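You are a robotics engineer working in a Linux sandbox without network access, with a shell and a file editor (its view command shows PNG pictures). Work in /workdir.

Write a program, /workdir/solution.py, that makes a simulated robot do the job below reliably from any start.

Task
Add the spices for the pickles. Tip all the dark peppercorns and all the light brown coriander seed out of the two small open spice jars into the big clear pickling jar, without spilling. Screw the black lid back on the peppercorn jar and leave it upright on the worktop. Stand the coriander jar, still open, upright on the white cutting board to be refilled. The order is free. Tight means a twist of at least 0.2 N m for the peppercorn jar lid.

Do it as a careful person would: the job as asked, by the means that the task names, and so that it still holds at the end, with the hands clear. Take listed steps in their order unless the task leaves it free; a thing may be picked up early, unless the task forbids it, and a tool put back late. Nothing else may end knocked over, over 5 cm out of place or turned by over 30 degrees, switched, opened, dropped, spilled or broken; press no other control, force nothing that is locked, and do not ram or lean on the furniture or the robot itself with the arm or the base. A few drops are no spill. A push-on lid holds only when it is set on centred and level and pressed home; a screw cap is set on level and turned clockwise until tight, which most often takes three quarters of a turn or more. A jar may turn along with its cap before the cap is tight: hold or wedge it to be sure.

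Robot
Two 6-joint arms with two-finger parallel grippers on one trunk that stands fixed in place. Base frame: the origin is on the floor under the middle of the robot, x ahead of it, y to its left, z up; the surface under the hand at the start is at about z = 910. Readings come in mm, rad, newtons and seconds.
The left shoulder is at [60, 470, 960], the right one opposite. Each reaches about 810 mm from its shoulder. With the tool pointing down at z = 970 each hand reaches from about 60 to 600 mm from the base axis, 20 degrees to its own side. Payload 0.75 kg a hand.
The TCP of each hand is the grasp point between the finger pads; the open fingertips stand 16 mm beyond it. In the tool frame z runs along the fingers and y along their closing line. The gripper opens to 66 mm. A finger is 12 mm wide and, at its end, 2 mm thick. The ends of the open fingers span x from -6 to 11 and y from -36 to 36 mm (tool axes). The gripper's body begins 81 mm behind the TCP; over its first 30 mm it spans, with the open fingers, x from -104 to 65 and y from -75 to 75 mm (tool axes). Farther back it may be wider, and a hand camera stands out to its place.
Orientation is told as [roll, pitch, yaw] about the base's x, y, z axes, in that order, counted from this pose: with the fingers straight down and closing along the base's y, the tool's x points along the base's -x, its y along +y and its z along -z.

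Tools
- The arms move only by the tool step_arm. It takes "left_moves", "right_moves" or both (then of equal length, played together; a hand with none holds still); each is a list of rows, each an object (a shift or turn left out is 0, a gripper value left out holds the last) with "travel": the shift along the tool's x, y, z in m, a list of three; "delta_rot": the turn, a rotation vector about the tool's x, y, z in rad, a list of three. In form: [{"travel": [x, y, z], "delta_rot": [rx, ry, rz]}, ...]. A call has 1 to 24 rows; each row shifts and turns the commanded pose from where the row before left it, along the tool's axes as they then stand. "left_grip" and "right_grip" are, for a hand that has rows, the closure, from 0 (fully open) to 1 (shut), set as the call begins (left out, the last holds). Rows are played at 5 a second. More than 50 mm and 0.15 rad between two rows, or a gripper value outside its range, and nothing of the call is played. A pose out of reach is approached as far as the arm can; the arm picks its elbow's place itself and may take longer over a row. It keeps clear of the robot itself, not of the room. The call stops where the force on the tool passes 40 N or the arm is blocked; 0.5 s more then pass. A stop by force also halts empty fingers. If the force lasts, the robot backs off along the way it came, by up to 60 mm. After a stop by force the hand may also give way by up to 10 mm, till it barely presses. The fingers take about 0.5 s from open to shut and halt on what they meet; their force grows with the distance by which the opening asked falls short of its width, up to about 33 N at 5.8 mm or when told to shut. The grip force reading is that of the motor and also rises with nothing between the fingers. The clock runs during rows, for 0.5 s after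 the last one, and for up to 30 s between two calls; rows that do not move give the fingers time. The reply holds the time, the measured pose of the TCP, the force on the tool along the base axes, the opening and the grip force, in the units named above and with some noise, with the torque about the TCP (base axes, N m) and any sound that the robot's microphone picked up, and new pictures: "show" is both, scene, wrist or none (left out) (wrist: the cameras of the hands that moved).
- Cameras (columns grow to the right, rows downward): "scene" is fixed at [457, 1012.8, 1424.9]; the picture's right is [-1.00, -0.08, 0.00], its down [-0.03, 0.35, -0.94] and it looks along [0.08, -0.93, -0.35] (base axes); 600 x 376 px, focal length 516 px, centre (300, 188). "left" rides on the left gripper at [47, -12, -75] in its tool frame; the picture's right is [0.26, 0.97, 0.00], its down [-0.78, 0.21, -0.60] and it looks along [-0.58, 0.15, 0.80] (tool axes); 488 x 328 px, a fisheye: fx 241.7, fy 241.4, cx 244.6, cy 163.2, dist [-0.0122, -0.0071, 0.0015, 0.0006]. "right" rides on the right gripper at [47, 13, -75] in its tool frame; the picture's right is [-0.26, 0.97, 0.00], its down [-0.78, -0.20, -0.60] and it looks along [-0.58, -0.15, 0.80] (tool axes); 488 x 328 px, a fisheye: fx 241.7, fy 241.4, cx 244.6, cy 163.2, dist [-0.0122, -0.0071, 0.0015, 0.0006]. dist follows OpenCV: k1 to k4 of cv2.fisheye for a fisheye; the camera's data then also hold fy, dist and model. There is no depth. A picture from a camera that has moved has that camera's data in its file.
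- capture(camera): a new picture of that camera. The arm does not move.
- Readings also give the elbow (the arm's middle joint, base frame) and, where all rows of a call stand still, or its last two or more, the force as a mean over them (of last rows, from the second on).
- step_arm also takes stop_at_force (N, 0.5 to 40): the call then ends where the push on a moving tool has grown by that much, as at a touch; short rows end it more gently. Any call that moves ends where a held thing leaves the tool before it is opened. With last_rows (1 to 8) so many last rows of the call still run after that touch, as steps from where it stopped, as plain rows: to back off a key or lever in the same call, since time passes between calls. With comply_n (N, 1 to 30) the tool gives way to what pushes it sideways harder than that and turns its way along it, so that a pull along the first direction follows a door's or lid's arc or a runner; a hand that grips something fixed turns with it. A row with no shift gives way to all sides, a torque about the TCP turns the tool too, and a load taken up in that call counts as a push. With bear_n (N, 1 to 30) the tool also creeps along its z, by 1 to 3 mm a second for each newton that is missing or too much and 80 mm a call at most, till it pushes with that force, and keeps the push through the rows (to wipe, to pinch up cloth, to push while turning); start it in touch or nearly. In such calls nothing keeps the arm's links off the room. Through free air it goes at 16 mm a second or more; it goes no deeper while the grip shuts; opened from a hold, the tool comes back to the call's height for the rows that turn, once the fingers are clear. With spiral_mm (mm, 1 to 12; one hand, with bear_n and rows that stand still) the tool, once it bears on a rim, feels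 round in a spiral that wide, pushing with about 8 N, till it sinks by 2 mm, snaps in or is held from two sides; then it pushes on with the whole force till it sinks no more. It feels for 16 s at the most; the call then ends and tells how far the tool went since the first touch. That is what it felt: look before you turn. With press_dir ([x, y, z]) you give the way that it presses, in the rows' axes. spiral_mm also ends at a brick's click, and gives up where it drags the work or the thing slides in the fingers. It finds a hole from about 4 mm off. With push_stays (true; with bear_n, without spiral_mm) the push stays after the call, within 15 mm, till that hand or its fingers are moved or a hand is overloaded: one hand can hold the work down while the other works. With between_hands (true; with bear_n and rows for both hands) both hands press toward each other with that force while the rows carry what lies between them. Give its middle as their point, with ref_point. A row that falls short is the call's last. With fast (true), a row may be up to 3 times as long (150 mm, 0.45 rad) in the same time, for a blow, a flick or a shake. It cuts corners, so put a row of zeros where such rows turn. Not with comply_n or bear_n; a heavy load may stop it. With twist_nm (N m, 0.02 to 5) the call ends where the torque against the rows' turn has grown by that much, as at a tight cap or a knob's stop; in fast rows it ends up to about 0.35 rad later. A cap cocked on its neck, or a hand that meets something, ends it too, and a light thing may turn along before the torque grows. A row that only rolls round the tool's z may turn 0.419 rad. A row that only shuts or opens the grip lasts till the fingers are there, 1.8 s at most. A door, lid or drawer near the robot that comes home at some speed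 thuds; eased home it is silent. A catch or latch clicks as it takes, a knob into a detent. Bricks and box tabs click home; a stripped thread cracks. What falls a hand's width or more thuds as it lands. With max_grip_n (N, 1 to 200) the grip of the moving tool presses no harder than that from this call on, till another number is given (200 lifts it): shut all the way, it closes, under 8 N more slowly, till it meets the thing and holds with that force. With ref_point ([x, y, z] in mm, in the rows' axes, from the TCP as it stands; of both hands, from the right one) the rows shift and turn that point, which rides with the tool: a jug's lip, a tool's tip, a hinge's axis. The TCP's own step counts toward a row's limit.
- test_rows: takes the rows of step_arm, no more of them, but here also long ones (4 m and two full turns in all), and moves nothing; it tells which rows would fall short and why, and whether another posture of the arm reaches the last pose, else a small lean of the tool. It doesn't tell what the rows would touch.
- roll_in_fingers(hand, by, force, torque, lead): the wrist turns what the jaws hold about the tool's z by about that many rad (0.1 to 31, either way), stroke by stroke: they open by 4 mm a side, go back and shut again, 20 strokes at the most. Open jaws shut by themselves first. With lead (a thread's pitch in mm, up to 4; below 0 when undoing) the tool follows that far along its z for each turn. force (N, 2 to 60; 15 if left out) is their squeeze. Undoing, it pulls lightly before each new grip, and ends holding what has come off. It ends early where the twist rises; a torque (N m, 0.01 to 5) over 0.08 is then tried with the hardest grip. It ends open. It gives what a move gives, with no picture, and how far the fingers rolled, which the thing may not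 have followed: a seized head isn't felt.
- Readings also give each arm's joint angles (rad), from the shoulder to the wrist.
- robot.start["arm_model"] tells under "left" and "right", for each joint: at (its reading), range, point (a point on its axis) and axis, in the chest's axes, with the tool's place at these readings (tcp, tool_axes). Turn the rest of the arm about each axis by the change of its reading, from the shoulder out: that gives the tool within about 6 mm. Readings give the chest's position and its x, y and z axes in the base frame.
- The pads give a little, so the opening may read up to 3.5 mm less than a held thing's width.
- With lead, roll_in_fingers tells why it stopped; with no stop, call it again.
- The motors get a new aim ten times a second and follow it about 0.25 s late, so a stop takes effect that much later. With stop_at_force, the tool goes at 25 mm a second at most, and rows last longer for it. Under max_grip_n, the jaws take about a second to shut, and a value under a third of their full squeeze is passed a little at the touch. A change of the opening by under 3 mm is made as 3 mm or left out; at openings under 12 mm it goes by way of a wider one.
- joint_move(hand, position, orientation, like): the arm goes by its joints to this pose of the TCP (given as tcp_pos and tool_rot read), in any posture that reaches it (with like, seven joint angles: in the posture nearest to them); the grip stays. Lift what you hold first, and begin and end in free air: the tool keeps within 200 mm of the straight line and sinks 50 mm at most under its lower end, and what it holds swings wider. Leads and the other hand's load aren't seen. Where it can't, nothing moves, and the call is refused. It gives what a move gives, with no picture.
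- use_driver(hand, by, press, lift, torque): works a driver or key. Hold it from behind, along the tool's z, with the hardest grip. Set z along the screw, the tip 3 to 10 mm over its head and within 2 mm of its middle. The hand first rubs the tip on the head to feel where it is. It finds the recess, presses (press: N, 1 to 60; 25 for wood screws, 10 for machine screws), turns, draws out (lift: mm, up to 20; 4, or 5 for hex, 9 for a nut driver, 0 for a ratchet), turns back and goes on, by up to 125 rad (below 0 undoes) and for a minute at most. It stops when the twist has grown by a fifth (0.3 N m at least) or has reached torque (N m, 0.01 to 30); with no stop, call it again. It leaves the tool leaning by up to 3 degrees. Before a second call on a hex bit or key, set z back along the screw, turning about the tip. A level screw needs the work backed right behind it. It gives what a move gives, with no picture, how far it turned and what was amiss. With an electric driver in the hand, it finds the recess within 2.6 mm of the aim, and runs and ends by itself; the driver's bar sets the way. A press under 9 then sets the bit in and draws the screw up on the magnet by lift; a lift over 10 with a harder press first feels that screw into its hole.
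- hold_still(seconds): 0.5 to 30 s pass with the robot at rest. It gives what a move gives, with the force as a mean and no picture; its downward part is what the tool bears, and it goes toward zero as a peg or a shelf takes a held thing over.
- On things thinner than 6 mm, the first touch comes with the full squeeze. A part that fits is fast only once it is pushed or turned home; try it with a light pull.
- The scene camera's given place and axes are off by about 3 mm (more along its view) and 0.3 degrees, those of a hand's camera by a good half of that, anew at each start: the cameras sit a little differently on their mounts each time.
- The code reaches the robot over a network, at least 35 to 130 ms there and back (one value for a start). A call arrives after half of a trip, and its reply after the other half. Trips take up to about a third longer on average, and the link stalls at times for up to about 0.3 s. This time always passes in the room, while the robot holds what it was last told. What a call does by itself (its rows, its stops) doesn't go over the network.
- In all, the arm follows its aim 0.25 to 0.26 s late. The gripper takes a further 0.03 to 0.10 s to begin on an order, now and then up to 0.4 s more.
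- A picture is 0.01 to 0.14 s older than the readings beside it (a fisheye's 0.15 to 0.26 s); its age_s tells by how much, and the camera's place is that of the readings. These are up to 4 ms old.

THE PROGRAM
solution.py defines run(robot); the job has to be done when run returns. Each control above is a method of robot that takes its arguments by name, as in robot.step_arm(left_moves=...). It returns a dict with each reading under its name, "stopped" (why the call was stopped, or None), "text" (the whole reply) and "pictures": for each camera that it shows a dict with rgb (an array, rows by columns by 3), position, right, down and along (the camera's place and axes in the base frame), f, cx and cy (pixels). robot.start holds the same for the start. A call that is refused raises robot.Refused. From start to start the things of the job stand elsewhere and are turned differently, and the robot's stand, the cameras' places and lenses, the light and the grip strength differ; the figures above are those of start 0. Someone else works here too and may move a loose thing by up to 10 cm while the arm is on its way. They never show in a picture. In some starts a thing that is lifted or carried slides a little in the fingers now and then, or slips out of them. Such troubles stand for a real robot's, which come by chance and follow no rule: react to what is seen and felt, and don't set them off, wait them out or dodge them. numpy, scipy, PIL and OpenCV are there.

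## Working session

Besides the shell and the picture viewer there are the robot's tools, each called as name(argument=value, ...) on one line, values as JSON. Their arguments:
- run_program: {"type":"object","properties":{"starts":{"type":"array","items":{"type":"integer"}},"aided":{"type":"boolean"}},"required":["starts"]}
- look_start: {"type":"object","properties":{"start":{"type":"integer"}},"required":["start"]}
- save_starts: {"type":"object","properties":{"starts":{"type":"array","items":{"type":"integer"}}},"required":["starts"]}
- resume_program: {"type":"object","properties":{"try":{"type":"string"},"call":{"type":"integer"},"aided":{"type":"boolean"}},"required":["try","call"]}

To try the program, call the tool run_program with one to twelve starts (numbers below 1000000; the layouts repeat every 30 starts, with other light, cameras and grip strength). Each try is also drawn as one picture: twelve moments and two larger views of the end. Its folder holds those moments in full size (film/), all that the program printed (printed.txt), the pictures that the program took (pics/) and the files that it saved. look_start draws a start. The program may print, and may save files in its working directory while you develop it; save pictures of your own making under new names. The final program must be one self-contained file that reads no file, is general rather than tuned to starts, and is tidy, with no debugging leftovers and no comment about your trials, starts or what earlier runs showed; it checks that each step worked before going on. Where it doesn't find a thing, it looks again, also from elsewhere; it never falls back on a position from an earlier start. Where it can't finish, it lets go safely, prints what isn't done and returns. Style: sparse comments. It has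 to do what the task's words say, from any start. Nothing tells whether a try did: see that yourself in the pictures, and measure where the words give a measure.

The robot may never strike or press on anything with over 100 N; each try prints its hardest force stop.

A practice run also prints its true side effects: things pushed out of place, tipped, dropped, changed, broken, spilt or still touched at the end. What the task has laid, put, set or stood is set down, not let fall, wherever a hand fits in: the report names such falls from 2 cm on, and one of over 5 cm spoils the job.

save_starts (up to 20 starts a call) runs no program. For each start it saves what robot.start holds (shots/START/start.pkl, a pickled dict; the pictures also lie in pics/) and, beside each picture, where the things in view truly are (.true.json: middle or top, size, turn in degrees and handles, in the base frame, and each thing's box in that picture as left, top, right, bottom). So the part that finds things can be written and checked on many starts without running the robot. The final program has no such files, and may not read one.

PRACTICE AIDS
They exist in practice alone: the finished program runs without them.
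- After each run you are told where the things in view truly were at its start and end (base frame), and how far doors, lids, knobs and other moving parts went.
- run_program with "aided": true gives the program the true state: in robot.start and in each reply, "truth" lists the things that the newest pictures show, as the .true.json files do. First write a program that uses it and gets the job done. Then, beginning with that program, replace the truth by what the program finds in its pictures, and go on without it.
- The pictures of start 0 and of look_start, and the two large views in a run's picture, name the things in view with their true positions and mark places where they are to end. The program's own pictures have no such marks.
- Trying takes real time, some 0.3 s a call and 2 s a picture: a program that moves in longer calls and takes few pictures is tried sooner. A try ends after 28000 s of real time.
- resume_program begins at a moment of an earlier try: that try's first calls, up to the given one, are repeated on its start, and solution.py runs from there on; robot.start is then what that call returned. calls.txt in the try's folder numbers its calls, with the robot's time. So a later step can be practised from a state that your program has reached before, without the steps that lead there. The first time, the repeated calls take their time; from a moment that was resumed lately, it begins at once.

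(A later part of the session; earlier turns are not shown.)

```bash
cd /workdir && cat dev/src/f_job.py
```

```text
# ---------------------------------------------------------------- the job

SURVEY = [  # x, y to the arm's side, z, azimuth inward, dip, roll
    (380, 340, 1210, -30, 80, 120), (260, 550, 1320, 0, 60, 100), (440, 250, 1260, 10, 50, 120),
    (360, 110, 1280, 40, 50, 120), (330, 250, 1320, -10, 50, 110), (220, 60, 1250, 60, 60, -110),
    (400, 210, 1250, 100, 50, -120), (350, 240, 1310, 80, 50, -120)]
FOUND = 0.12  # least score over a whole survey
TIGHT = 0.27  # N m beyond the twist of a freely turning lid
PUT_ERROR = 6.0  # how far a thing may come to stand from where it was to be put


def around(foot, reach, cell=2.0):
    return Grid(foot[:2] - reach, foot[:2] + reach, cell)


class Job:
    def __init__(self, robot):
        self.robot = robot
        self.arms = [Arm(robot, name) for name in ("left", "right")]
        self.big = pickling_jar()
        self.lid = small_lid("black lid", BLACK)
        self.coriander = spice_jar("coriander jar", GREEN)
        self.pepper = spice_jar("peppercorn jar", (-0.1, -0.2, 0.05))
        self.capped = capped_jar()  # takes the place of the lid and the peppercorn jar once they are joined
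        self.things = [self.big, small_lid("green lid", 0.6 * GREEN), self.lid, self.coriander, self.pepper]
        for thing in self.things:
            thing.lost = True
        self.things.append(self.capped)
        self.coriander.full = self.pepper.full = True
        self.plan = Planner(self.arms, self.things)
        self.surveys = 0

    # ---- seeing

    def survey(self):
        """Look the worktop over, each time from other places, and find what is lost."""
        views = []
        shift = 30 * heading(2.4 * self.surveys) * (self.surveys > 0)
        self.surveys += 1
        for arm in self.arms:
            self.park(arm)
        for arm in self.arms:
            views.append(arm.look())
            for x, y, z, azimuth, dip, roll in SURVEY:
                R = tool_frame(-arm.side * azimuth * DEG, dip * DEG, arm.side * roll * DEG)
                arm.play(arm.rows(sweep(arm.goal, arm.solve(pose(R, shift + [x, arm.side * y, z])))))
                views.append(arm.look())
            arm.play(arm.rows(sweep(arm.goal, arm.chain.home)))
        if self.plan.room is None:
            self.plan.room = Room(views, calibrate(self.arms, views))
        jars = self.coriander, self.pepper
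        may_be_swapped = all(jar.lost for jar in jars)
        for thing in self.things:
            if thing.lost:
                self.locate(thing, views, Grid((200, -680), (760, 560), 4.0), FOUND)
        if may_be_swapped and not any(jar.lost for jar in jars):
            feet = [jar.foot for jar in jars]
            green = self.coriander.score(views, feet) - self.coriander.score(views, feet, tint=0)
            self.pepper.foot, self.coriander.foot = (feet[k] for k in np.argsort(green))

    def search(self, thing, views, grid, ignore=()):
        """The free place on the grid that fits the thing best, and its score."""
        room = self.plan.room
        feet = room.support(grid.points().reshape(-1, 3))
        free = read_map(room.to_edge, feet) > 0
        for other in self.things:
            if other is not thing and other not in ignore and self.stands(other):
                free &= np.linalg.norm((feet - other.foot)[:, :2], axis=1) > 0.75 * (thing.radius + other.radius)
        feet = feet[free] if free.any() else feet
        scores = np.concatenate([thing.score(views, part) for part in np.array_split(feet, 1 + len(feet) // 8000)])
        foot = start = feet[np.argmax(scores)]
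        for feet in (1.5 * lattice(2, 2, 1), 0.4 * lattice(3, 3, 2)):
            scores = thing.score(views, foot + feet)
            foot = foot + feet[np.argmax(scores)]
        return np.r_[foot[:2], start[2]], scores.max()

    def stands(self, thing):
        return thing.foot is not None and not (thing.lost or thing.dropped or self.carrier(thing))

    def join(self, foot):
        self.capped.foot = foot
        for thing in self.pepper, self.lid:
            thing.foot, thing.dropped, thing.lost = None, False, False

    def locate(self, thing, views, grid, least):
        """Search the grid for the thing. A lid may have come to lie on its jar, or have come off it."""
        if thing is self.lid and not self.pepper.full and self.stands(self.pepper):
            near = around(self.pepper.foot, 12)
            foot, score = self.search(self.capped, views, near, [self.pepper])
            if score > max(least, self.search(self.pepper, views, near)[1]):
                self.join(foot)
                return True
        foot, score = self.search(thing, views, grid)
        if thing is self.capped:
            open_foot, open_score = self.search(self.pepper, views, grid, [thing])
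            if open_score > max(least, score):
                self.pepper.foot = self.lid.foot = open_foot
                self.lid.dropped = True
                thing.foot, thing.dropped, thing.lost = None, False, False
                return True
        if score > least:
            thing.foot, thing.dropped, thing.lost = foot, False, False
        return score > least

    def sight(self, thing, view):
        """Whether the view shows the thing about at its last place; if so, that place is updated."""
        foot, score = self.search(thing, [view], around(thing.foot, 12))
        if score > thing.sure:
            thing.foot = foot
        return score > thing.sure

    def inspect(self, arm, thing, keep_free=()):
        """Look at the thing from above; unless it plainly stands in its place, look around it from several sides."""
        views, eyes = [], []
        for T in self.plan.viewpoints(arm, thing, np.vstack([self.plan.other(arm).bulk(), *keep_free])):
            if len(views) < 3 and all(np.linalg.norm(T[:3, 3] - eye) > 90 for eye in eyes):
                eyes.append(T[:3, 3])
                self.travel(arm, T)
                views.append(arm.look())
                if not thing.dropped and self.sight(thing, views[-1]):
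                    return
        if not views:
            raise Trouble(f"the {arm.name} hand cannot get a view of the {thing.name}")
        if not self.locate(thing, views, around(thing.foot, 140, 2.5), thing.sure * (1.1 - 0.13 * len(views))):
            thing.lost = True
            raise Trouble(f"the {thing.name} is not seen where it was")
        if thing.foot is None:
            raise Trouble("the lid is not where it was thought to be")

    def glance(self, arm, thing):
        """How far off its place a close view shows the thing; None if it is not about there."""
        view = arm.look()
        ahead = unit((thing.foot - view.T[:3, 3]) * [1, 1, 0])
        shifts = lattice(5, 10, 3) @ [2 * ahead, np.cross(UP, ahead), 0.8 * UP]
        scores = thing.score([view], thing.foot + shifts)
        best = np.argmax(scores - 0.004 * np.linalg.norm(shifts, axis=1))
        self.last = scores[best], shifts[best]
        if scores[best] < 0.15 or np.linalg.norm(shifts[best]) > 11:
            return None
        shift = shifts[best] * [1, 1, 0]
        return shift if thing is self.lid else shift - ahead * (shift @ ahead)

    def refit(self, arm, view):
        """See how the load lies in the fingers now."""
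        thing, T = arm.load, arm.tool(view.angles)
        pivots = thing is not self.lid
        for step, turn, spans in ((2.0, 4 * DEG, (7, 7, 4 * pivots)), (0.5, 1.5 * DEG, (3, 3, 2 * pivots))):
            changes = lattice(*spans) * [step, step, turn]
            fits = np.array([pose(about_y(a), [x, 0, z]) @ arm.held for x, z, a in changes])
            scores = thing.score([view], (T @ fits)[:, :3, 3], (T @ fits)[:, :3, 2], tint=0)
            best = np.argmax(scores - 0.004 * np.linalg.norm(changes * [1, 1, 1 / DEG], axis=1))
            if scores[best] < 0.1:
                return
            arm.held = fits[best]

    # ---- moving things

    def travel(self, arm, T):
        arm.play(arm.rows(self.plan.route(arm, arm.solve(T))))

    def park(self, arm):
        if self.plan.room and np.abs(arm.goal - arm.chain.home).max() > 0.05:
            self.travel(arm, arm.tool(arm.chain.home))

    def take(self, arm, thing, grips):
        """Grip the thing where it stands, looking again at each stage of the way there."""
        other = self.plan.other(arm)
        if not other.load:
            self.park(other)
        for _ in range(4):
            self.inspect(arm, thing)
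            margin, held, T = self.plan.best_grip(arm, thing.foot, grips, [thing], other.bulk())
            if margin < ENOUGH / 2:
                raise Trouble(f"the {arm.name} hand has no room at the {thing.name}")
            self.travel(arm, backed(T, APPROACH))
            arm.settle(2.5)
            shift = self.glance(arm, thing)
            if shift is None:
                continue
            arm.move(backed(shifted(T, shift), APPROACH - 15))
            arm.move(shifted(T, shift), 10)
            arm.settle()
            shift = self.glance(arm, thing)
            if shift is not None:
                arm.move(shifted(T, shift))
                arm.shut()
                if arm.grips(thing):
                    arm.load, arm.held, thing.foot = thing, held, thing.foot + shift
                    arm.look()
                    return
                arm.open()
            arm.move(backed(T, APPROACH), 12)
        raise Trouble(f"the {thing.name} could not be gripped")

    def pick(self, arm, thing, grips):
        self.take(arm, thing, grips)
        arm.move(shifted(arm.tool(arm.goal), LIFT * UP), 12)

    def let_go(self, arm):
        arm.open()
        arm.move(backed(arm.tool(arm.goal), APPROACH), 12)

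    def put(self, arm, foot):
        """Set the load down upright at this foot and see that it stands there."""
        thing = arm.load
        margin, T = self.plan.stance(arm, foot, arm.held, [thing])
        if margin < 0:
            raise Trouble(f"the {thing.name} cannot be set down there")
        place = T @ arm.held
        self.travel(arm, shifted(T, LIFT * UP))
        self.refit(arm, arm.look())
        T = place @ inv(arm.held)
        arm.move(shifted(T, 10 * UP), 12)
        arm.settle()
        arm.move(shifted(T, -4 * UP), 4)
        thing.foot = foot
        self.let_go(arm)
        if self.glance(arm, thing) is None:
            self.inspect(arm, thing)

    def carrier(self, thing):
        return next((arm for arm in self.arms if arm.load is thing), None)

    def put_where(self, arm, spots, *ratings):
        foot, margin = choose(spots, lambda foot: self.plan.stance(arm, foot, arm.held, [arm.load])[0], *ratings)
        if margin < ENOUGH / 2:
            raise Trouble(f"there is no good place for the {arm.load.name}")
        self.put(arm, foot)

    def bring(self, thing, grips, rating, near, first):
        """Unless the thing's place has a fair rating, move it to such a place, close to `near`."""
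        arm = self.carrier(thing)
        if not arm:
            if rating(thing.foot) >= ENOUGH:
                return
            arm = max((first, self.plan.other(first)),
                      key=lambda arm: min(ENOUGH, self.plan.best_grip(arm, thing.foot, grips, [thing])[0]))
            self.pick(arm, thing, grips)
        self.put_where(arm, self.plan.spots(thing, near), rating)

    def fetch(self, arm, jar):
        """Get the jar into this hand; the other hand passes it over the worktop if it is out of reach."""
        if arm.load is not jar:
            self.bring(jar, MOVING_GRIPS, lambda foot: self.plan.best_grip(arm, foot, POURING_GRIPS, [jar])[0],
                       at((300, 0), 0), self.plan.other(arm))
            self.pick(arm, jar, POURING_GRIPS)

    # ---- the steps

    def empty(self, jar):
        arm = max(self.arms, key=lambda arm: 100 * min(ENOUGH, self.plan.pouring(arm, POURING_GRIPS[1], self.big)[0])
                  - 0.1 * arm.distance(jar.foot))
        self.fetch(arm, jar)
        self.pour(arm, self.plan.other(arm))

    def pour(self, arm, watcher):
        """Tip the load out while the other hand's camera watches the pickling jar."""
        def poses(first, last, step):
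            angles = np.linspace(first, last, 1 + math.ceil(abs(last - first) / step))
            return [tipped(arm.held, mouth, azimuth, way * angle) for angle in angles]

        def roll(first, last, step):
            arm.follow(poses(first, last, step)[1:])

        def stays():
            return np.linalg.norm(self.big.foot - mouth) < 10

        for _ in range(4):
            mouth = self.big.foot
            margin, azimuth, way = self.plan.pouring(arm, arm.held, self.big)
            if margin < 0:
                raise Trouble(f"the {arm.name} hand cannot reach the pickling jar")
            self.inspect(watcher, self.big, [arm.bulk(arm.solve(T)) for T in poses(0, FULL_ROLL, 35)])
            if not stays():
                continue
            self.travel(arm, tipped(arm.held, mouth, azimuth, 0))
            roll(0, LOOK_ROLL, 7)
            arm.settle(3)
            before = arm.look()
            self.refit(arm, before)
            if self.sight(self.big, watcher.look()) and stays():
                mouth = self.big.foot
                break
            roll(LOOK_ROLL, 0, 7)
        else:
            raise Trouble("the pickling jar's mouth is not seen under the lip")
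        roll(LOOK_ROLL, 72, 4)
        arm.settle(3)
        roll(72, 120, 2.5)
        roll(120, FULL_ROLL, 2.5)
        for _ in range(2):
            roll(FULL_ROLL, FULL_ROLL - 16, 8)
            roll(FULL_ROLL - 16, FULL_ROLL, 8)
        arm.play([{}] * 4)
        self.refit(arm, arm.look())
        if (arm.tool() @ arm.held)[2, 2] > math.cos(135 * DEG):
            roll(FULL_ROLL, 0, 7)
            raise Trouble(f"the {arm.load.name} was not turned over far enough")
        arm.load.full = False
        roll(FULL_ROLL, LOOK_ROLL, 8)
        arm.look()
        roll(LOOK_ROLL, 0, 8)
        self.park(watcher)

    def stand_on_board(self):
        jar, spots = self.coriander, self.plan.board_spots()
        arm = min(self.arms, key=lambda arm: arm.distance(spots[0]))
        self.fetch(arm, jar)
        self.put_where(arm, spots)
        if read_map(self.plan.room.on_board, jar.foot[None])[0] < 35:
            raise Trouble("the coriander jar does not stand well within the board")

    def arrange(self, turner):
        """Stand the peppercorn jar where both hands can work on it, and the lid where it can be gripped level."""
        jar, lid, plan = self.pepper, self.lid, self.plan
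        holder, both = plan.other(turner), [jar, lid]

        def capping(foot):
            return plan.capping(turner, foot, both, PUT_ERROR)

        def leaves_lid(foot):
            return plan.best_grip(turner, lid.foot, LID_GRIPS, both, stack(jar, pose(np.eye(3), foot)))[0]

        front = at((280, 100 * turner.side), 0)
        site, margin = choose(plan.spots(jar, front), capping, leaves_lid)
        if margin < 1.5 * ENOUGH:
            site, margin = choose(plan.spots(jar, front, [lid]), capping)
            if margin < ENOUGH:
                raise Trouble("there is no place where both hands can work on the peppercorn jar")
            self.bring(jar, MOVING_GRIPS, leaves_lid, site + [0, 150 * turner.side, 0], turner)
        elif self.carrier(jar):
            self.bring(jar, MOVING_GRIPS, lambda foot: min(capping(foot), leaves_lid(foot)), site, turner)
        if plan.capping(turner, jar.foot, both) >= ENOUGH:
            site = jar.foot
        hold = holder.solve(plan.stance(holder, site, HOLDING_GRIP, both)[1])
        beside = np.vstack([holder.balls(hold), stack(jar, pose(np.eye(3), site))])
        self.bring(lid, LID_GRIPS, lambda foot: plan.stance(turner, foot, TURNING_GRIP, [lid], beside)[0],
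                   lid.foot, turner)
        if plan.capping(turner, jar.foot, [jar]) < ENOUGH:
            self.bring(jar, MOVING_GRIPS, lambda foot: plan.capping(turner, foot, [jar], PUT_ERROR), site, turner)

    def cap(self):
        """One hand holds the jar on the worktop; the other sets the lid on, unless it lies there, and turns it."""
        plan = self.plan
        if self.capped.foot is None:
            jar = self.pepper
            turner = min(self.arms, key=lambda arm: arm.distance(self.lid.foot))
            self.arrange(turner)
        else:
            jar = self.capped
            turner = max(self.arms, key=lambda arm: plan.capping(arm, jar.foot, [jar]))
            self.bring(jar, MOVING_GRIPS, lambda foot: plan.capping(turner, foot, [jar]), jar.foot, turner)
        holder = plan.other(turner)
        self.take(holder, jar, [HOLDING_GRIP])
        headings = plan.stroke(turner, jar.foot, [jar, self.lid], holder.balls(holder.goal, holder.width), -2)
        if len(headings) < 5:
            raise Trouble("the hand has no room to turn the lid")
        if jar is self.pepper:
            self.pick(turner, self.lid, [TURNING_GRIP])
            self.seat(turner, holder, headings[0])
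        self.screw(turner, holder, headings)
        self.park(turner)
        self.let_go(holder)
        self.inspect(holder, self.capped)

    def seat(self, turner, holder, azimuth):
        """Set the lid level on the neck: by sight, and by feel if it comes to rest on the rim."""
        jar, neck = self.pepper, jar_neck()

        def over(height, aside=0.0):
            return pose(about_z(azimuth), jar.foot + height * UP + aside * heading(azimuth)) @ inv(turner.held)

        def lid_place():
            return (turner.tool() @ turner.held)[:3, 3] - jar.foot

        for aside in 22, 28, 24:
            self.travel(turner, over(140, aside))
            turner.settle(2)
            view = turner.look()
            self.refit(turner, view)
            holder.note(turner.reply)
            held_at = self.resting_place(holder)
            foot, score = self.search(neck, [view], around(held_at, 8), [jar])
            jar.foot = foot if score > neck.sure else held_at
            turner.move(over(125))
            turner.move(over(100), 8)
            turner.settle(0.8)
            turner.look()
            turner.move(over(SEATED - 1), 2)
            holder.look()
            if lid_place()[2] > SEATED + 4:
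                turner.feel([{}] * 4, bear_n=6, spiral_mm=5)
                turner.forget_aim()
                holder.look()
            if lid_place()[2] < SEATED + 3.5 and np.linalg.norm(lid_place()[:2]) < 8 and turner.grips(self.lid):
                self.join(jar.foot + lid_place() * [1, 1, 0])
                turner.load, holder.load = None, self.capped
                return
            turner.move(shifted(turner.tool(), 40 * UP), 8)
        raise Trouble("the lid does not go onto the neck")

    def screw(self, turner, holder, headings):
        """Turn the lid stroke by stroke until it has resisted twice running, with the hand at different headings."""
        jar, twists, resisted = self.capped, [], None
        offset = jar.foot - self.resting_place(holder)

        def on_lid(azimuth, height):
            return pose(about_z(azimuth), jar.foot + height * UP) @ inv(turner.held)

        def resists(azimuth):
            turner.follow([on_lid(azimuth, SEATED - 4)])
            holder.note(turner.reply)
            if not (turner.grips(self.lid) and holder.grips(jar)):
                raise Trouble("a hand has lost its grip while the lid was turned")
            twists.append(turner.reply[turner.name + "_ft_torque"][2])
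            return twists[-1] > min(0.2, np.median(twists)) + TIGHT

        for _ in range(14):
            first = headings[len(headings) // 2 if resisted is not None and headings[0] - resisted < 0.5 else 0]
            if not turner.grips(self.lid):
                turner.held = TURNING_GRIP
                self.swing(turner, on_lid(first, SEATED + 20))
                turner.look()
                turner.move(on_lid(first, SEATED - 1), 6)
                turner.settle(1.2)
                turner.shut()
            stops = (azimuth for azimuth in np.arange(first - 0.07, headings[-1], -0.14)
                     if resists(azimuth) and resists(azimuth - 0.03))
            before, resisted = resisted, next(stops, None)
            holder.look()
            turner.open()
            turner.move(shifted(turner.tool(turner.goal), 24 * UP), 8)
            jar.foot = self.resting_place(holder) + offset
            if before is not None and resisted is not None:
                return
        raise Trouble("the lid does not become tight")

    def swing(self, arm, T):
        """Go to the pose by the joints if the hand is about there already, else by a planned way."""
        if np.linalg.norm(T[:3, 3] - arm.tool()[:3, 3]) < 20:
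            arm.play(arm.rows(sweep(arm.goal, arm.solve(T))))
        else:
            self.travel(arm, T)

    # ---- when something goes wrong

    def resting_place(self, arm):
        """Where the load would stand if it went straight down."""
        return self.plan.room.support((arm.tool() @ arm.held)[None, :3, 3])[0]

    def carries(self, arm):
        return bool(arm.load and arm.grips(arm.load)
                    and (arm.tool() @ arm.held)[2, 3] > self.resting_place(arm)[2] + 5)

    def release(self, arm):
        """Free the hand: what it still carries is set down first."""
        arm.forget_aim()
        thing, T = arm.load, arm.tool()
        if self.carries(arm):
            self.put_where(arm, self.plan.spots(thing, self.resting_place(arm)))
            return
        if thing:
            thing.foot, thing.dropped, arm.load = self.resting_place(arm), not arm.grips(thing), None
            if thing is not self.lid and 25 < arm.width < 40:  # caught by its neck
                arm.move(shifted(T, min(0, thing.foot[2] + 82 - T[2, 3]) * UP), 4)
        if arm.width < OPEN - 3 or self.plan.gaps(arm.bulk()[None])[0] < ENOUGH:
            self.let_go(arm)

    def clear_hands(self):
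        if self.plan.room is None:
            return
        for arm in self.arms:
            arm.note(self.robot.hold_still(seconds=0.5))
        for arm in sorted(self.arms, key=lambda arm: (self.carries(arm), -arm.tool()[2, 3])):
            for action in self.release, self.park:
                try:
                    action(arm)
                except Trouble as trouble:
                    print("Trouble:", trouble)

    def attempt(self, step, *needs):
        """Try a step a few times; the things that it needs are first found again if need be."""
        for _ in range(8):
            try:
                for thing in needs:
                    if thing.dropped and not thing.lost:
                        self.inspect(min(self.arms, key=lambda arm: arm.distance(thing.foot)), thing)
                if any(thing.lost for thing in needs):
                    self.survey()
                for thing in needs:
                    if thing.lost:
                        raise Trouble(f"the {thing.name} is not found")
                step()
                return True
            except Trouble as trouble:
                print("Trouble:", trouble)
                self.clear_hands()
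        return False

    def do(self):
        self.attempt(lambda: self.empty(self.coriander), self.coriander, self.big) and \
        self.attempt(self.stand_on_board, self.coriander) and \
        self.attempt(lambda: self.empty(self.pepper), self.pepper, self.big) and \
        self.attempt(self.cap, self.capped, self.pepper, self.lid)
        for arm in self.arms:
            self.park(arm)


def run(robot):
    Job(robot).do()
```

```bash
cd /workdir; cat dev/build.sh dev/trace.py dev/devwrap.py dev/mode_cap.py
```

```text
#!/bin/bash
cd /workdir/dev
cat src/[a-y]_*.py $1 devwrap.py > ../solution.py && python3 -m py_compile ../solution.py


TRUE={'black lid':'peppercorn jar lid','green lid':'coriander jar lid','neck':'peppercorn jar','capped jar':'peppercorn jar'}
_J=[None]
def _truth(name):
    for n,k,r in _J[0].robot.log[::-1]:
        for t in r.get('truth',[]) or []:
            if t['name']==TRUE.get(name,name): return t
def _at(): r=_J[0].robot; return '%d %.0fs'%(len(r.log)-1,r.log[-1][2]['t'])
def _nm(a): return a.name if hasattr(a,'name') else (np.round(a[:3,3]) if getattr(a,'shape',0)==(4,4) else a if isinstance(a,(np.ndarray,float,int)) and np.size(a)<4 else '')
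def _wrap(cls,name,post=None,pre=False):
    f=getattr(cls,name)
    def g(s,*a,**k):
        if cls is Job: _J[0]=s
        if pre: dbg(_at(),'>',name,*[_nm(x) for x in a])
        b=getattr(a[0],'held',None) if a else None
        r=f(s,*a,**k)
        if post: post(s,a,k,r,b)
        return r
    setattr(cls,name,g)
def _search(s,a,k,r,b):
    t=_truth(a[0].name); dbg(_at(),'   search',a[0].name,len(a[1]),a[2].shape[0],'%.2f'%r[1],r[0],'err',r[0][:2]-t['centre'][:2] if t else None,'tilt %s'%t['tilt'] if t and t['tilt'] else '')
def _refit(s,a,k,r,b):
    arm=a[0]; T=arm.tool(a[1].angles)@arm.held; t=_truth(arm.load.name); d=difference(arm.held,b)
    dbg(_at(),'   refit',arm.load.name,'%.2f'%arm.load.score([a[1]],T[:3,3],T[:3,2],tint=0)[0],'foot',d[:3],'%.1f'%(d[4]/DEG),'err',apply(T,arm.load.height/2*UP)-t['centre'],'tilt %.0f/%s'%(math.acos(min(1,T[2,2]))/DEG,t['tilt']),'w',arm.width)
def _feel(s,a,k,r,b):
    if r or 'twist_nm' in k or 'bear_n' in k or s.reply.get('sound'): dbg(_at(),'   FEEL',s.name,k.get('spiral_mm',''),(s.reply['stopped'] or '')[:90],[l for l in s.reply['text'].split('\n') if l.startswith('heard')],'F',s.reply[s.name+'_wrist_force'],'Mz',s.reply['left_ft_torque'][2],s.reply['right_ft_torque'][2],'tcp',s.tool()[:3,3],'roll %.0f'%(s.angles[5]/DEG))
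def _settle(s,a,k,r,b):
    d=difference(s.tool(),s.tool(s.goal))
    if np.linalg.norm(d[:3])>1.5*(a[0] if a else 1.5): dbg(_at(),'   unsettled',d[:3])
for n in('inspect','take','put','pour','seat','screw','park','cap','empty','survey','stand_on_board','release'): _wrap(Job,n,pre=True)
_wrap(Job,'search',_search); _wrap(Job,'refit',_refit); _wrap(Arm,'feel',_feel); _wrap(Arm,'settle',_settle)
def _glance(s,a,k,r,b):
    t=_truth(a[1].name); dbg(_at(),'   glance',a[1].name,'%.2f'%s.last[0],s.last[1],'err',(a[1].foot+s.last[1])[:2]-t['centre'][:2],'' if r is not None else 'REFUSED')
_wrap(Job,'glance',_glance)
_print=print
def print(*a,**k):
    if 'file' not in k and _J[0]: dbg(_at(),'PRINT',*a)
    _print(*a,**k)


import pickle, traceback
class Recorder:
    def __init__(s, robot):
        s.r = robot; s.Refused = robot.Refused; s.old = []
        if 'REPLAY' in globals() and REPLAY:
            s.old = pickle.load(open(f'/workdir/runs/{REPLAY[0]}/log.pkl', 'rb'))[:REPLAY[1] + 1]
        s.start = s.old[0][2] if s.old else robot.start
        s.log = [('start', {}, dict(s.start))]
    def __getattr__(s, n):
        f = getattr(s.r, n)
        def g(**k):
            if len(s.log) < len(s.old):
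                assert s.old[len(s.log)][0] == n and list(s.old[len(s.log)][1]) == list(k), (len(s.log), n, list(k))
                r = s.old[len(s.log)][2]
            else:
                if s.log[-1][2]['t'] > globals().get('LIMIT', 750): raise RuntimeError('dev time limit')
                r = f(**k)
            s.log.append((n, k, dict(r))); return r
        return g
_F = None
def dbg(*a):
    global _F
    if _F is None: _F = open('dbg.txt', 'w')
    with np.printoptions(precision=1, suppress=True, linewidth=200):
        print(*a, file=_F, flush=True)
_run = run
def run(robot):
    global _F
    _F = None
    r = Recorder(robot)
    try: _run(r)
    except Exception as e: print('EXC',repr(e)); dbg(' < '.join(f'{f.name}:{f.lineno}' for f in traceback.extract_tb(e.__traceback__)[::-1] if f.name!='g'),repr(e))
    finally: pickle.dump(r.log, open('log.pkl', 'wb'))


LIMIT=420
def _do(self):
    self.pepper.full=False
    self.attempt(self.cap, self.capped, self.pepper, self.lid)
    for arm in self.arms: self.park(arm)
Job.do=_do
```

```bash
cd /workdir && cat dev/lib.py dev/t38.py dev/t39.py dev/t40.py dev/t22.py dev/capsum.py dev/d.sh dev/show.py dev/mkseat.py dev/mkregrip.py
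```

```text
import glob,pickle,time,json,os,sys
for _f in sorted(glob.glob('/workdir/dev/src/[a-y]_*.py')): exec(compile(open(_f).read(),_f,'exec'))
from sheet import sheet
np.set_printoptions(linewidth=200,suppress=True,precision=2)
class Fake:
    def __init__(s,st): s.start=st
def load(run,calib=True):
    L=pickle.load(open(f'/workdir/runs/{run}/log.pkl','rb')); st=L[0][2]
    arms=[Arm(Fake(st),h) for h in('left','right')]
    V=[]
    for k,(n,kw,r) in enumerate(L):
        for a in arms:
            if a.name in r.get('pictures',{}):
                a.note(r); v=View(r['pictures'][a.name],a,a.angles); v.call=k; v.truth=r.get('truth'); v.width=a.width; V.append(v)
    if not run.startswith(('00','010','011','012','013','014','015')): V=V[2:]
    cache=f'/workdir/runs/{run}/cal.pkl'
    if os.path.exists(cache):
        c=pickle.load(open(cache,'rb'))
        for a,(e,w) in zip(arms,c[0]): a.error,a.window=e,w
        for v,T in zip(V,c[1]): v.T=T
        if len(c)>2: L[0][1]['specks']=c[2]
    else:
        L[0][1]['specks']=sp=calibrate(arms,V[:18]); pickle.dump(([(a.error,a.window) for a in arms],[v.T for v in V[:18]],sp),open(cache,'wb'))
    for v in V[18:]: v.T=v.arm.camera(v.angles)
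    return L,arms,V
def circ(c,r,n=60):
    t=np.linspace(0,2*np.pi,n); return np.asarray(c)+r*np.c_[np.cos(t),np.sin(t),0*t]
def crop(v,curves,size=400,gamma=0.6,pad=1.3):
    px=[v.project(c) for c in curves]; A=np.vstack(px); c=(A.max(0)+A.min(0))/2; s=size/(pad*(A.max(0)-A.min(0)).max())
    M=np.array([[s,0,size/2-s*c[0]],[0,s,size/2-s*c[1]]]); im=cv2.warpAffine(v.rgb,M,(size,size),flags=cv2.INTER_CUBIC)
    im=(255*(im/255.)**gamma).astype(np.uint8)[...,::-1].copy()
    for p in px:
        for q in (p*s+M[:,2]): cv2.circle(im,(int(round(q[0])),int(round(q[1]))),1,(0,255,0),-1)
    return im
def truth_of(L,k=None):
    d={}
    for n,kw,r in (L if k is None else L[:k+1]):
        for t in r.get('truth',[]) or []:
            if 'centre' in t: d[t['name']]=t
    return d
STARTS=[3,6,7,9,11,14,17,19,22,23,25,28]

def overlay(v,th,foot,axis=UP,gamma=0.7):
    im=(255*(v.rgb/255.)**gamma).astype(np.uint8)[...,::-1].copy()
    side=unit(np.cross(axis,v.T[:3,3]-foot)); F=np.stack([np.cross(side,axis),side,axis])
    for q in v.project(foot+th.edges[:,:3]@F): cv2.circle(im,(int(round(q[0])),int(round(q[1]))),1,(255,255,0),-1)
    return im
def view(V,k,name=None): return [v for v in V if v.call==k and name in(None,v.arm.name)][0]
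def unpack(d):
    class A: window=d['window']; name=d['name']; camera=staticmethod(lambda a:d['T'])
    v=View(d['pic'],A,None); v.__dict__.update({k:d[k] for k in d if k not in('pic','window','name')}); return v
exec(open('lib.py').read())
S=sum([pickle.load(open(f,'rb')) for f in sorted(glob.glob('/workdir/runs/021*/seat.pkl'))],[])
def fine(view,foot,dark,light,stages,cap=0.35):
    ahead=unit((view.T[:3,3]-foot)*[1,1,0]); F=np.array([ahead,np.cross(UP,ahead),UP])
    red=view.colour[...,0].copy()
    for st in stages:
        feet=foot+st@F
        a,b=(view.sample(red,feet[:,None]+m@F)[0] for m in(dark,light))
        s=np.tanh((b-a)/cap).mean(1); foot=feet[np.argmax(s)]
    return foot,s.max()
def lidmarks(r,top,bot,d=0.7): return [np.vstack([ring(r+e,top,28,180,190),ring(r+e,bot,20,0,130)])[:,:3] for e in(-d,d)]
def ringmarks(ri,ro,h=78,d=0.8): return [np.vstack([ring(ri+e,h,40),ring(ro-e,h,40)])[:,:3] for e in(d,-d)]
D=[]
for s in S:
    v=unpack(s['views'][0]); T=v.truth; l=T['peppercorn jar lid']; j=T['peppercorn jar']
    if l['tilt']>4: continue
    D.append((s,v,np.array(j['centre'])-l['centre'],l['centre'][2]-7.5,unpack(s['grip'][0]),unpack(s['grip'][1])))
if __name__=='__main__':
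  R=[fine(v,at(s['foot'],0),*ringmarks(17,20),[lattice(12,12,0),lattice(5,5,0)*.25]) for s,v,*_ in D]
  for r,top,bot in [(20,14,0),(20,15,0),(20.3,14,0),(19.7,14,0),(20,13,0),(20,14,1)]:
    E=[]
    for (s,v,rel,z,g0,g1),(f,sc) in zip(D,R):
        lf,ls=fine(g0,(g0.tool@TURNING_GRIP)[:3,3],*lidmarks(r,top,bot),[lattice(7,7,5),lattice(5,5,5)*.25])
        h=apply(inv(g1.tool),lf); y=h[1]; h[1]=0; c=apply(v.tool,h)
        E.append([*(((f-c-rel)*[1,1,0])@v.tool[:3,:3])[:2],c[2]-z,sc,ls,h[0],y,h[2]])
    E=np.array(E); print(r,top,bot,'mean',E.mean(0),'sd',E.std(0)[:3])
    if (r,top,bot)==(20,14,0): print(np.c_[[int(d[0]['run'][9:]) for d in D],E])
exec(open('t38.py').read().split("if __name__")[0])
dark,light=[np.vstack([ring(20+e,14.5,24,180,130),ring(20+e,0,20,0,110)])[:,:3] for e in(-.7,.7)]
def inhand(v,held,tilts):
    red=v.colour[...,0].copy(); M=pose(about_z(math.pi),[0,0,0]); best=held
    s0=None
    for st in (lattice(7,1,7,tilts)*[1,1,1,4*DEG],lattice(3,3,3,min(tilts,2))*[.3,.3,.3,1.3*DEG]):
        c=apply(best,7.5*UP)
        H=np.array([pose(about_y(a)@best[:3,:3],c+[x,y,z]-about_y(a)@best[:3,:3]@(7.5*UP)) for x,y,z,a in st]); W=v.tool@H@M
        a,b=(v.sample(red,np.einsum('nij,kj->nki',W[:,:3,:3],m)+W[:,None,:3,3])[0] for m in(dark,light))
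        s=np.tanh((b-a)/.35).mean(1); best=H[np.argmax(s)]
        if s0 is None: s0=s[len(s)//2]
    return best,s.max(),s0
for s in S:
    g0,g1=map(unpack,s['grip'])
    lf,ls=fine(g0,(g0.tool@TURNING_GRIP)[:3,3],*lidmarks(20,14.5,0),[lattice(7,7,5),lattice(5,5,5)*.25])
    h=apply(inv(g1.tool),lf); h[1]=0; held=pose(TURNING_GRIP[:3,:3],h)
    v=unpack(s['views'][0]); l=v.truth['peppercorn jar lid']
    a,sa,s0=inhand(v,held,0); b,sb,_=inhand(v,held,8)
    print(s['run'][9:],v.call,'tilt',l['tilt'],'s0 %.2f'%s0,'| level',a[:3,3]-h,'%.2f'%sa,'zerr %.1f'%(apply(v.tool@a,7.5*UP)[2]-l['centre'][2]),'| tilted',apply(b,7.5*UP)-apply(held,7.5*UP),'%.0f deg %.2f'%(difference(b,held)[4]/DEG,sb))
exec(open('t38.py').read().split("if __name__")[0])
G=sum([pickle.load(open(f,'rb')) for f in sorted(glob.glob('/workdir/runs/021*/regrip.pkl'))],[]); ims=[]
lid=small_lid('l',BLACK)
for g in G:
    s=[s for s in S if s['run']==g['run']][0]; g0,g1=map(unpack,s['grip']); v0=unpack(s['views'][0])
    lf,ls=fine(g0,(g0.tool@TURNING_GRIP)[:3,3],*lidmarks(20,14.5,0),[lattice(7,7,5),lattice(5,5,5)*.25])
    h=apply(inv(g1.tool),lf); h[1]=0; off=apply(v0.tool,h)-v0.truth['peppercorn jar lid']['centre']
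    v=unpack(g); l=v.truth['peppercorn jar lid']; true=l['centre']+off; guess=at(v.tool[:3,3],83.5)
    f,sc=fine(v,guess,*lidmarks(20,14.5,0),[lattice(12,12,0),lattice(4,4,4)*.3])
    print(g['run'][9:],v.call,'tilt',l['tilt'],'guess err',((guess-true)@v.tool[:3,:3])[:2],'fit err',(f-true)@v.tool[:3,:3],'%.2f'%sc)
    if len(ims)<12: ims.append(crop(v,[circ(f+14.5*UP,20,16),circ(f,20,16)],size=260,gamma=0.6,pad=1.8))
sheet(ims,'/workdir/pics/s.png',6)
# offline planner test with an ideal robot
exec(open('lib.py').read())
import traceback
from lay import layout
if not os.path.exists('room.pkl'):
    L,arms0,V=load('015_start3'); R0=Room(V,L[0][1]['specks']); pickle.dump((R0.__dict__,L[0][2]),open('room.pkl','wb'))
RD,st=pickle.load(open('room.pkl','rb'))
class V0: pass
def look(s): return V0
def feel(s,rows,**o):
    s.nrows+=len(rows)+2.5; s.angles=s.goal; s.read=s.aim
    if s.name+'_grip' in o: s.width=66 if o[s.name+'_grip']==0 else 44
    s.tw=getattr(s,'tw',0)+(len(rows)<3 and s.width<50 and not s.load)
    s.reply={s.name+'_ft_torque':[0,0,0.6*(s.tw>45)],'stopped':None}
    return False
Arm.look=look; Arm.feel=feel; Arm.nrows=0; Arm.grips=lambda s,t:s.width<50
def sight(s,*a): return True
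Job.sight=sight; Job.refit=lambda s,*a:None; Job.glance=lambda s,*a:np.zeros(3); Job.search=lambda s,t,*a:(None,0)
Job.emptied=lambda s,*a:True
Job.clear_hands=lambda s:(_ for _ in ()).throw(KeyError(' < '.join(f.name for f in traceback.extract_tb(sys.exc_info()[2])[::-1])))
rng=np.random.default_rng(int(os.environ.get('SEED',0)))
def make(s):
    d=layout(s); J=Job(Fake(st)); g=lambda n:at(d[n]['centre'],0)
    for a in J.arms: a.note=lambda r:None
    lid=g('peppercorn jar lid') if 'peppercorn jar lid' in d else g('coriander jar lid')+[25,200,0]
    R=Room.__new__(Room)
    for k,v in RD.items(): setattr(R,k,ndimage.shift(v,(lid[:2]-[380,120])/2,order=0,mode='nearest'))
    J.plan.room=R
    J.big.foot,J.pepper.foot,J.coriander.foot,J.lid.foot,J.things[1].foot=g('pickling jar'),g('peppercorn jar'),g('coriander jar'),lid,lid-[25,200,0]
    for t in J.things: t.lost=False
    return J
if __name__=='__main__':
  for s in [int(a) for a in sys.argv[1:]]:
    J=make(s); out=[]
    def take(arm,th,grips,f=J.take):
        m,h,T=J.plan.best_grip(arm,th.foot,grips,[th],J.plan.other(arm).bulk()); out.append('%s:%s%.0f/m%.0f'%(arm.name[0],th.name[:3],math.degrees(math.atan2(-h[2,2],-h[0,2])),m)); f(arm,th,grips)
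    def put(arm,foot,f=J.put):
        out.append('->(%d,%d)'%tuple(foot[:2])); th=arm.load; f(arm,foot); th.foot=th.foot+np.r_[rng.normal(0,3,2),0]
    def screw(a,b,h,f=J.screw): out.append('%s-stroke%d'%(a.name[0],len(h))); f(a,b,h)
    J.take,J.put,J.screw=take,put,screw; t0=time.time()
    try: J.do()
    except (KeyError,Trouble) as e: out.append('!!'+str(e))
    print(s,'cpu%.0f t%.0f'%(time.time()-t0,sum(a.nrows for a in J.arms)/5),*out,flush=True)
import pickle,sys,re,numpy as np
for run in sys.argv[1:]:
    L=pickle.load(open(f'/workdir/runs/{run}/log.pkl','rb')); D=open(f'/workdir/runs/{run}/dbg.txt').read().split('\n')
    ev=[(int(l.split()[0]),l) for l in D if re.search('> (seat|screw|release|park)|search neck|PRINT',l)]
    def tr(i):
        T={t['name']:t for t in L[i][2].get('truth',[]) or []}; return T.get('peppercorn jar'),T.get('peppercorn jar lid')
    print('==',run)
    for n,(c,l) in enumerate(ev):
        e=ev[n+1][0] if n+1<len(ev) else len(L)-1
        if 'neck' in l:
            s=l.split()[6]; h=[x for x in D if '> seat' in x][0].split()[4]
            looks=[i for i in range(c+1,e+1) if 'show' in L[i][1]][:3]; o=[]
            for i in looks:
                j,d=tr(i)
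                o.append('(%d,%d,z%d,t%d)'%(*(np.array(d['centre'])-j['centre'])[:2],d['centre'][2],d['tilt']) if j and d else '?')
            print(' ',c,'neck',s,*o,'spiral' if any('spiral_mm' in L[i][1] for i in range(c,e+1)) else '')
        if 'screw' in l:
            h=l.split()[4]; g='right' if h=='left' else 'left'; out=''; first=True
            for i in range(c+1,e+1):
                k,r=L[i][1:]
                if k.get(h+'_grip')==0:
                    j,d=tr(i); out+=' |open hw%.0f %s\n   '%(r[g+'_gripper_width'],'rel%d z%d t%d jt%d'%((d['yaw']-j['yaw'])%360,d['centre'][2],d['tilt'],j['tilt']) if j and d else '')
                elif h+'_moves' in k and r[h+'_gripper_width']<50 and h+'_grip' not in k: out+=' %d'%(100*r[h+'_ft_torque'][2])
            print(' ',c,out.rstrip(),'END w %.1f f %.0f hw %.1f hf %.0f'%tuple(L[e][2][a+b] for a in(h,g) for b in('_gripper_width','_finger_force')))
        if 'PRINT' in l: print(' ',l[:90])
#!/bin/bash
# d.sh RUN from to : compact dbg lines with call numbers in range
awk -v a=$2 -v b=$3 '($1+0>=a && $1+0<=b) || !($1 ~ /^[0-9]+$/)' /workdir/runs/$1/dbg.txt | grep -v -E "> (inspect|park)" | sed -e 's/peppercorn jar/PJ/g; s/coriander jar/CJ/g; s/pickling jar/BIG/g; s/black lid/BL/g; s/  */ /g; s/ 910\. *\]/]/; s/\[ /[/g; s/ \]/]/g' | cut -c1-${4:-150}
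import pickle,sys
L=pickle.load(open(f'/workdir/runs/{sys.argv[1]}/log.pkl','rb')); h=sys.argv[2]; nm=sys.argv[3]
for i in range(int(sys.argv[4]),int(sys.argv[5])+1):
    n,k,r=L[i]; print(i,r['t'],{a[0]+a[-4:]:(len(b) if a.endswith('moves') else b) for a,b in k.items()},r[h+'_tcp_pos'],r[h+'_gripper_width'],r[h+'_finger_force'],[ (t['centre'],t['tilt']) for t in r.get('truth',[]) or [] if t['name'] in nm.split(',')],(r['stopped'] or '')[:50],[l for l in r['text'].split('\n') if l.startswith('heard')] or '')
# cache views around seating, one run per process
exec(open('lib.py').read())
import re
run=sys.argv[1]; L,arms,V=load(run); D=open(f'/workdir/runs/{run}/dbg.txt').read().split('\n'); out=[]
def pack(v):
    r=L[v.call][2]; return dict(pic=r['pictures'][v.arm.name],T=v.T,tool=v.arm.tool(v.angles),window=v.arm.window,name=v.arm.name,call=v.call,width=v.width,truth=truth_of(L,v.call),tools={a.name:(a.note(r),a.tool())[1] for a in arms})
for l in D:
    if 'search neck' in l:
        c=int(l.split()[0]); foot=np.array(re.search(r'\[([^\]]*)\]',l).group(1).split(),float)
        k=[i for i,v in enumerate(V) if v.call==c][0]
        grip=[v for v in V[:k] if v.arm is V[k].arm and v.width<50 and v.arm.tool(v.angles)[2,3]<940][-1]; g=V.index(grip)
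        out.append(dict(run=run,foot=foot,views=[pack(v) for v in V[k:k+3]],grip=[pack(V[g-1]),pack(grip)]))
pickle.dump(out,open(f'/workdir/runs/{run}/seat.pkl','wb'))
exec(open('lib.py').read())
run=sys.argv[1]; L,arms,V=load(run); out=[]
def pack(v):
    r=L[v.call][2]; return dict(pic=r['pictures'][v.arm.name],T=v.T,tool=v.arm.tool(v.angles),window=v.arm.window,name=v.arm.name,call=v.call,width=v.width,truth=truth_of(L,v.call),run=run)
off=None
S=pickle.load(open(f'/workdir/runs/{run}/seat.pkl','rb'))
for v in V[18:]:
    T=v.arm.tool(v.angles)
    if v.width>60 and T[2,2]<-0.99 and abs(T[2,3]-TOP-125)<8: out.append(pack(v))
pickle.dump(out,open(f'/workdir/runs/{run}/regrip.pkl','wb'))
```

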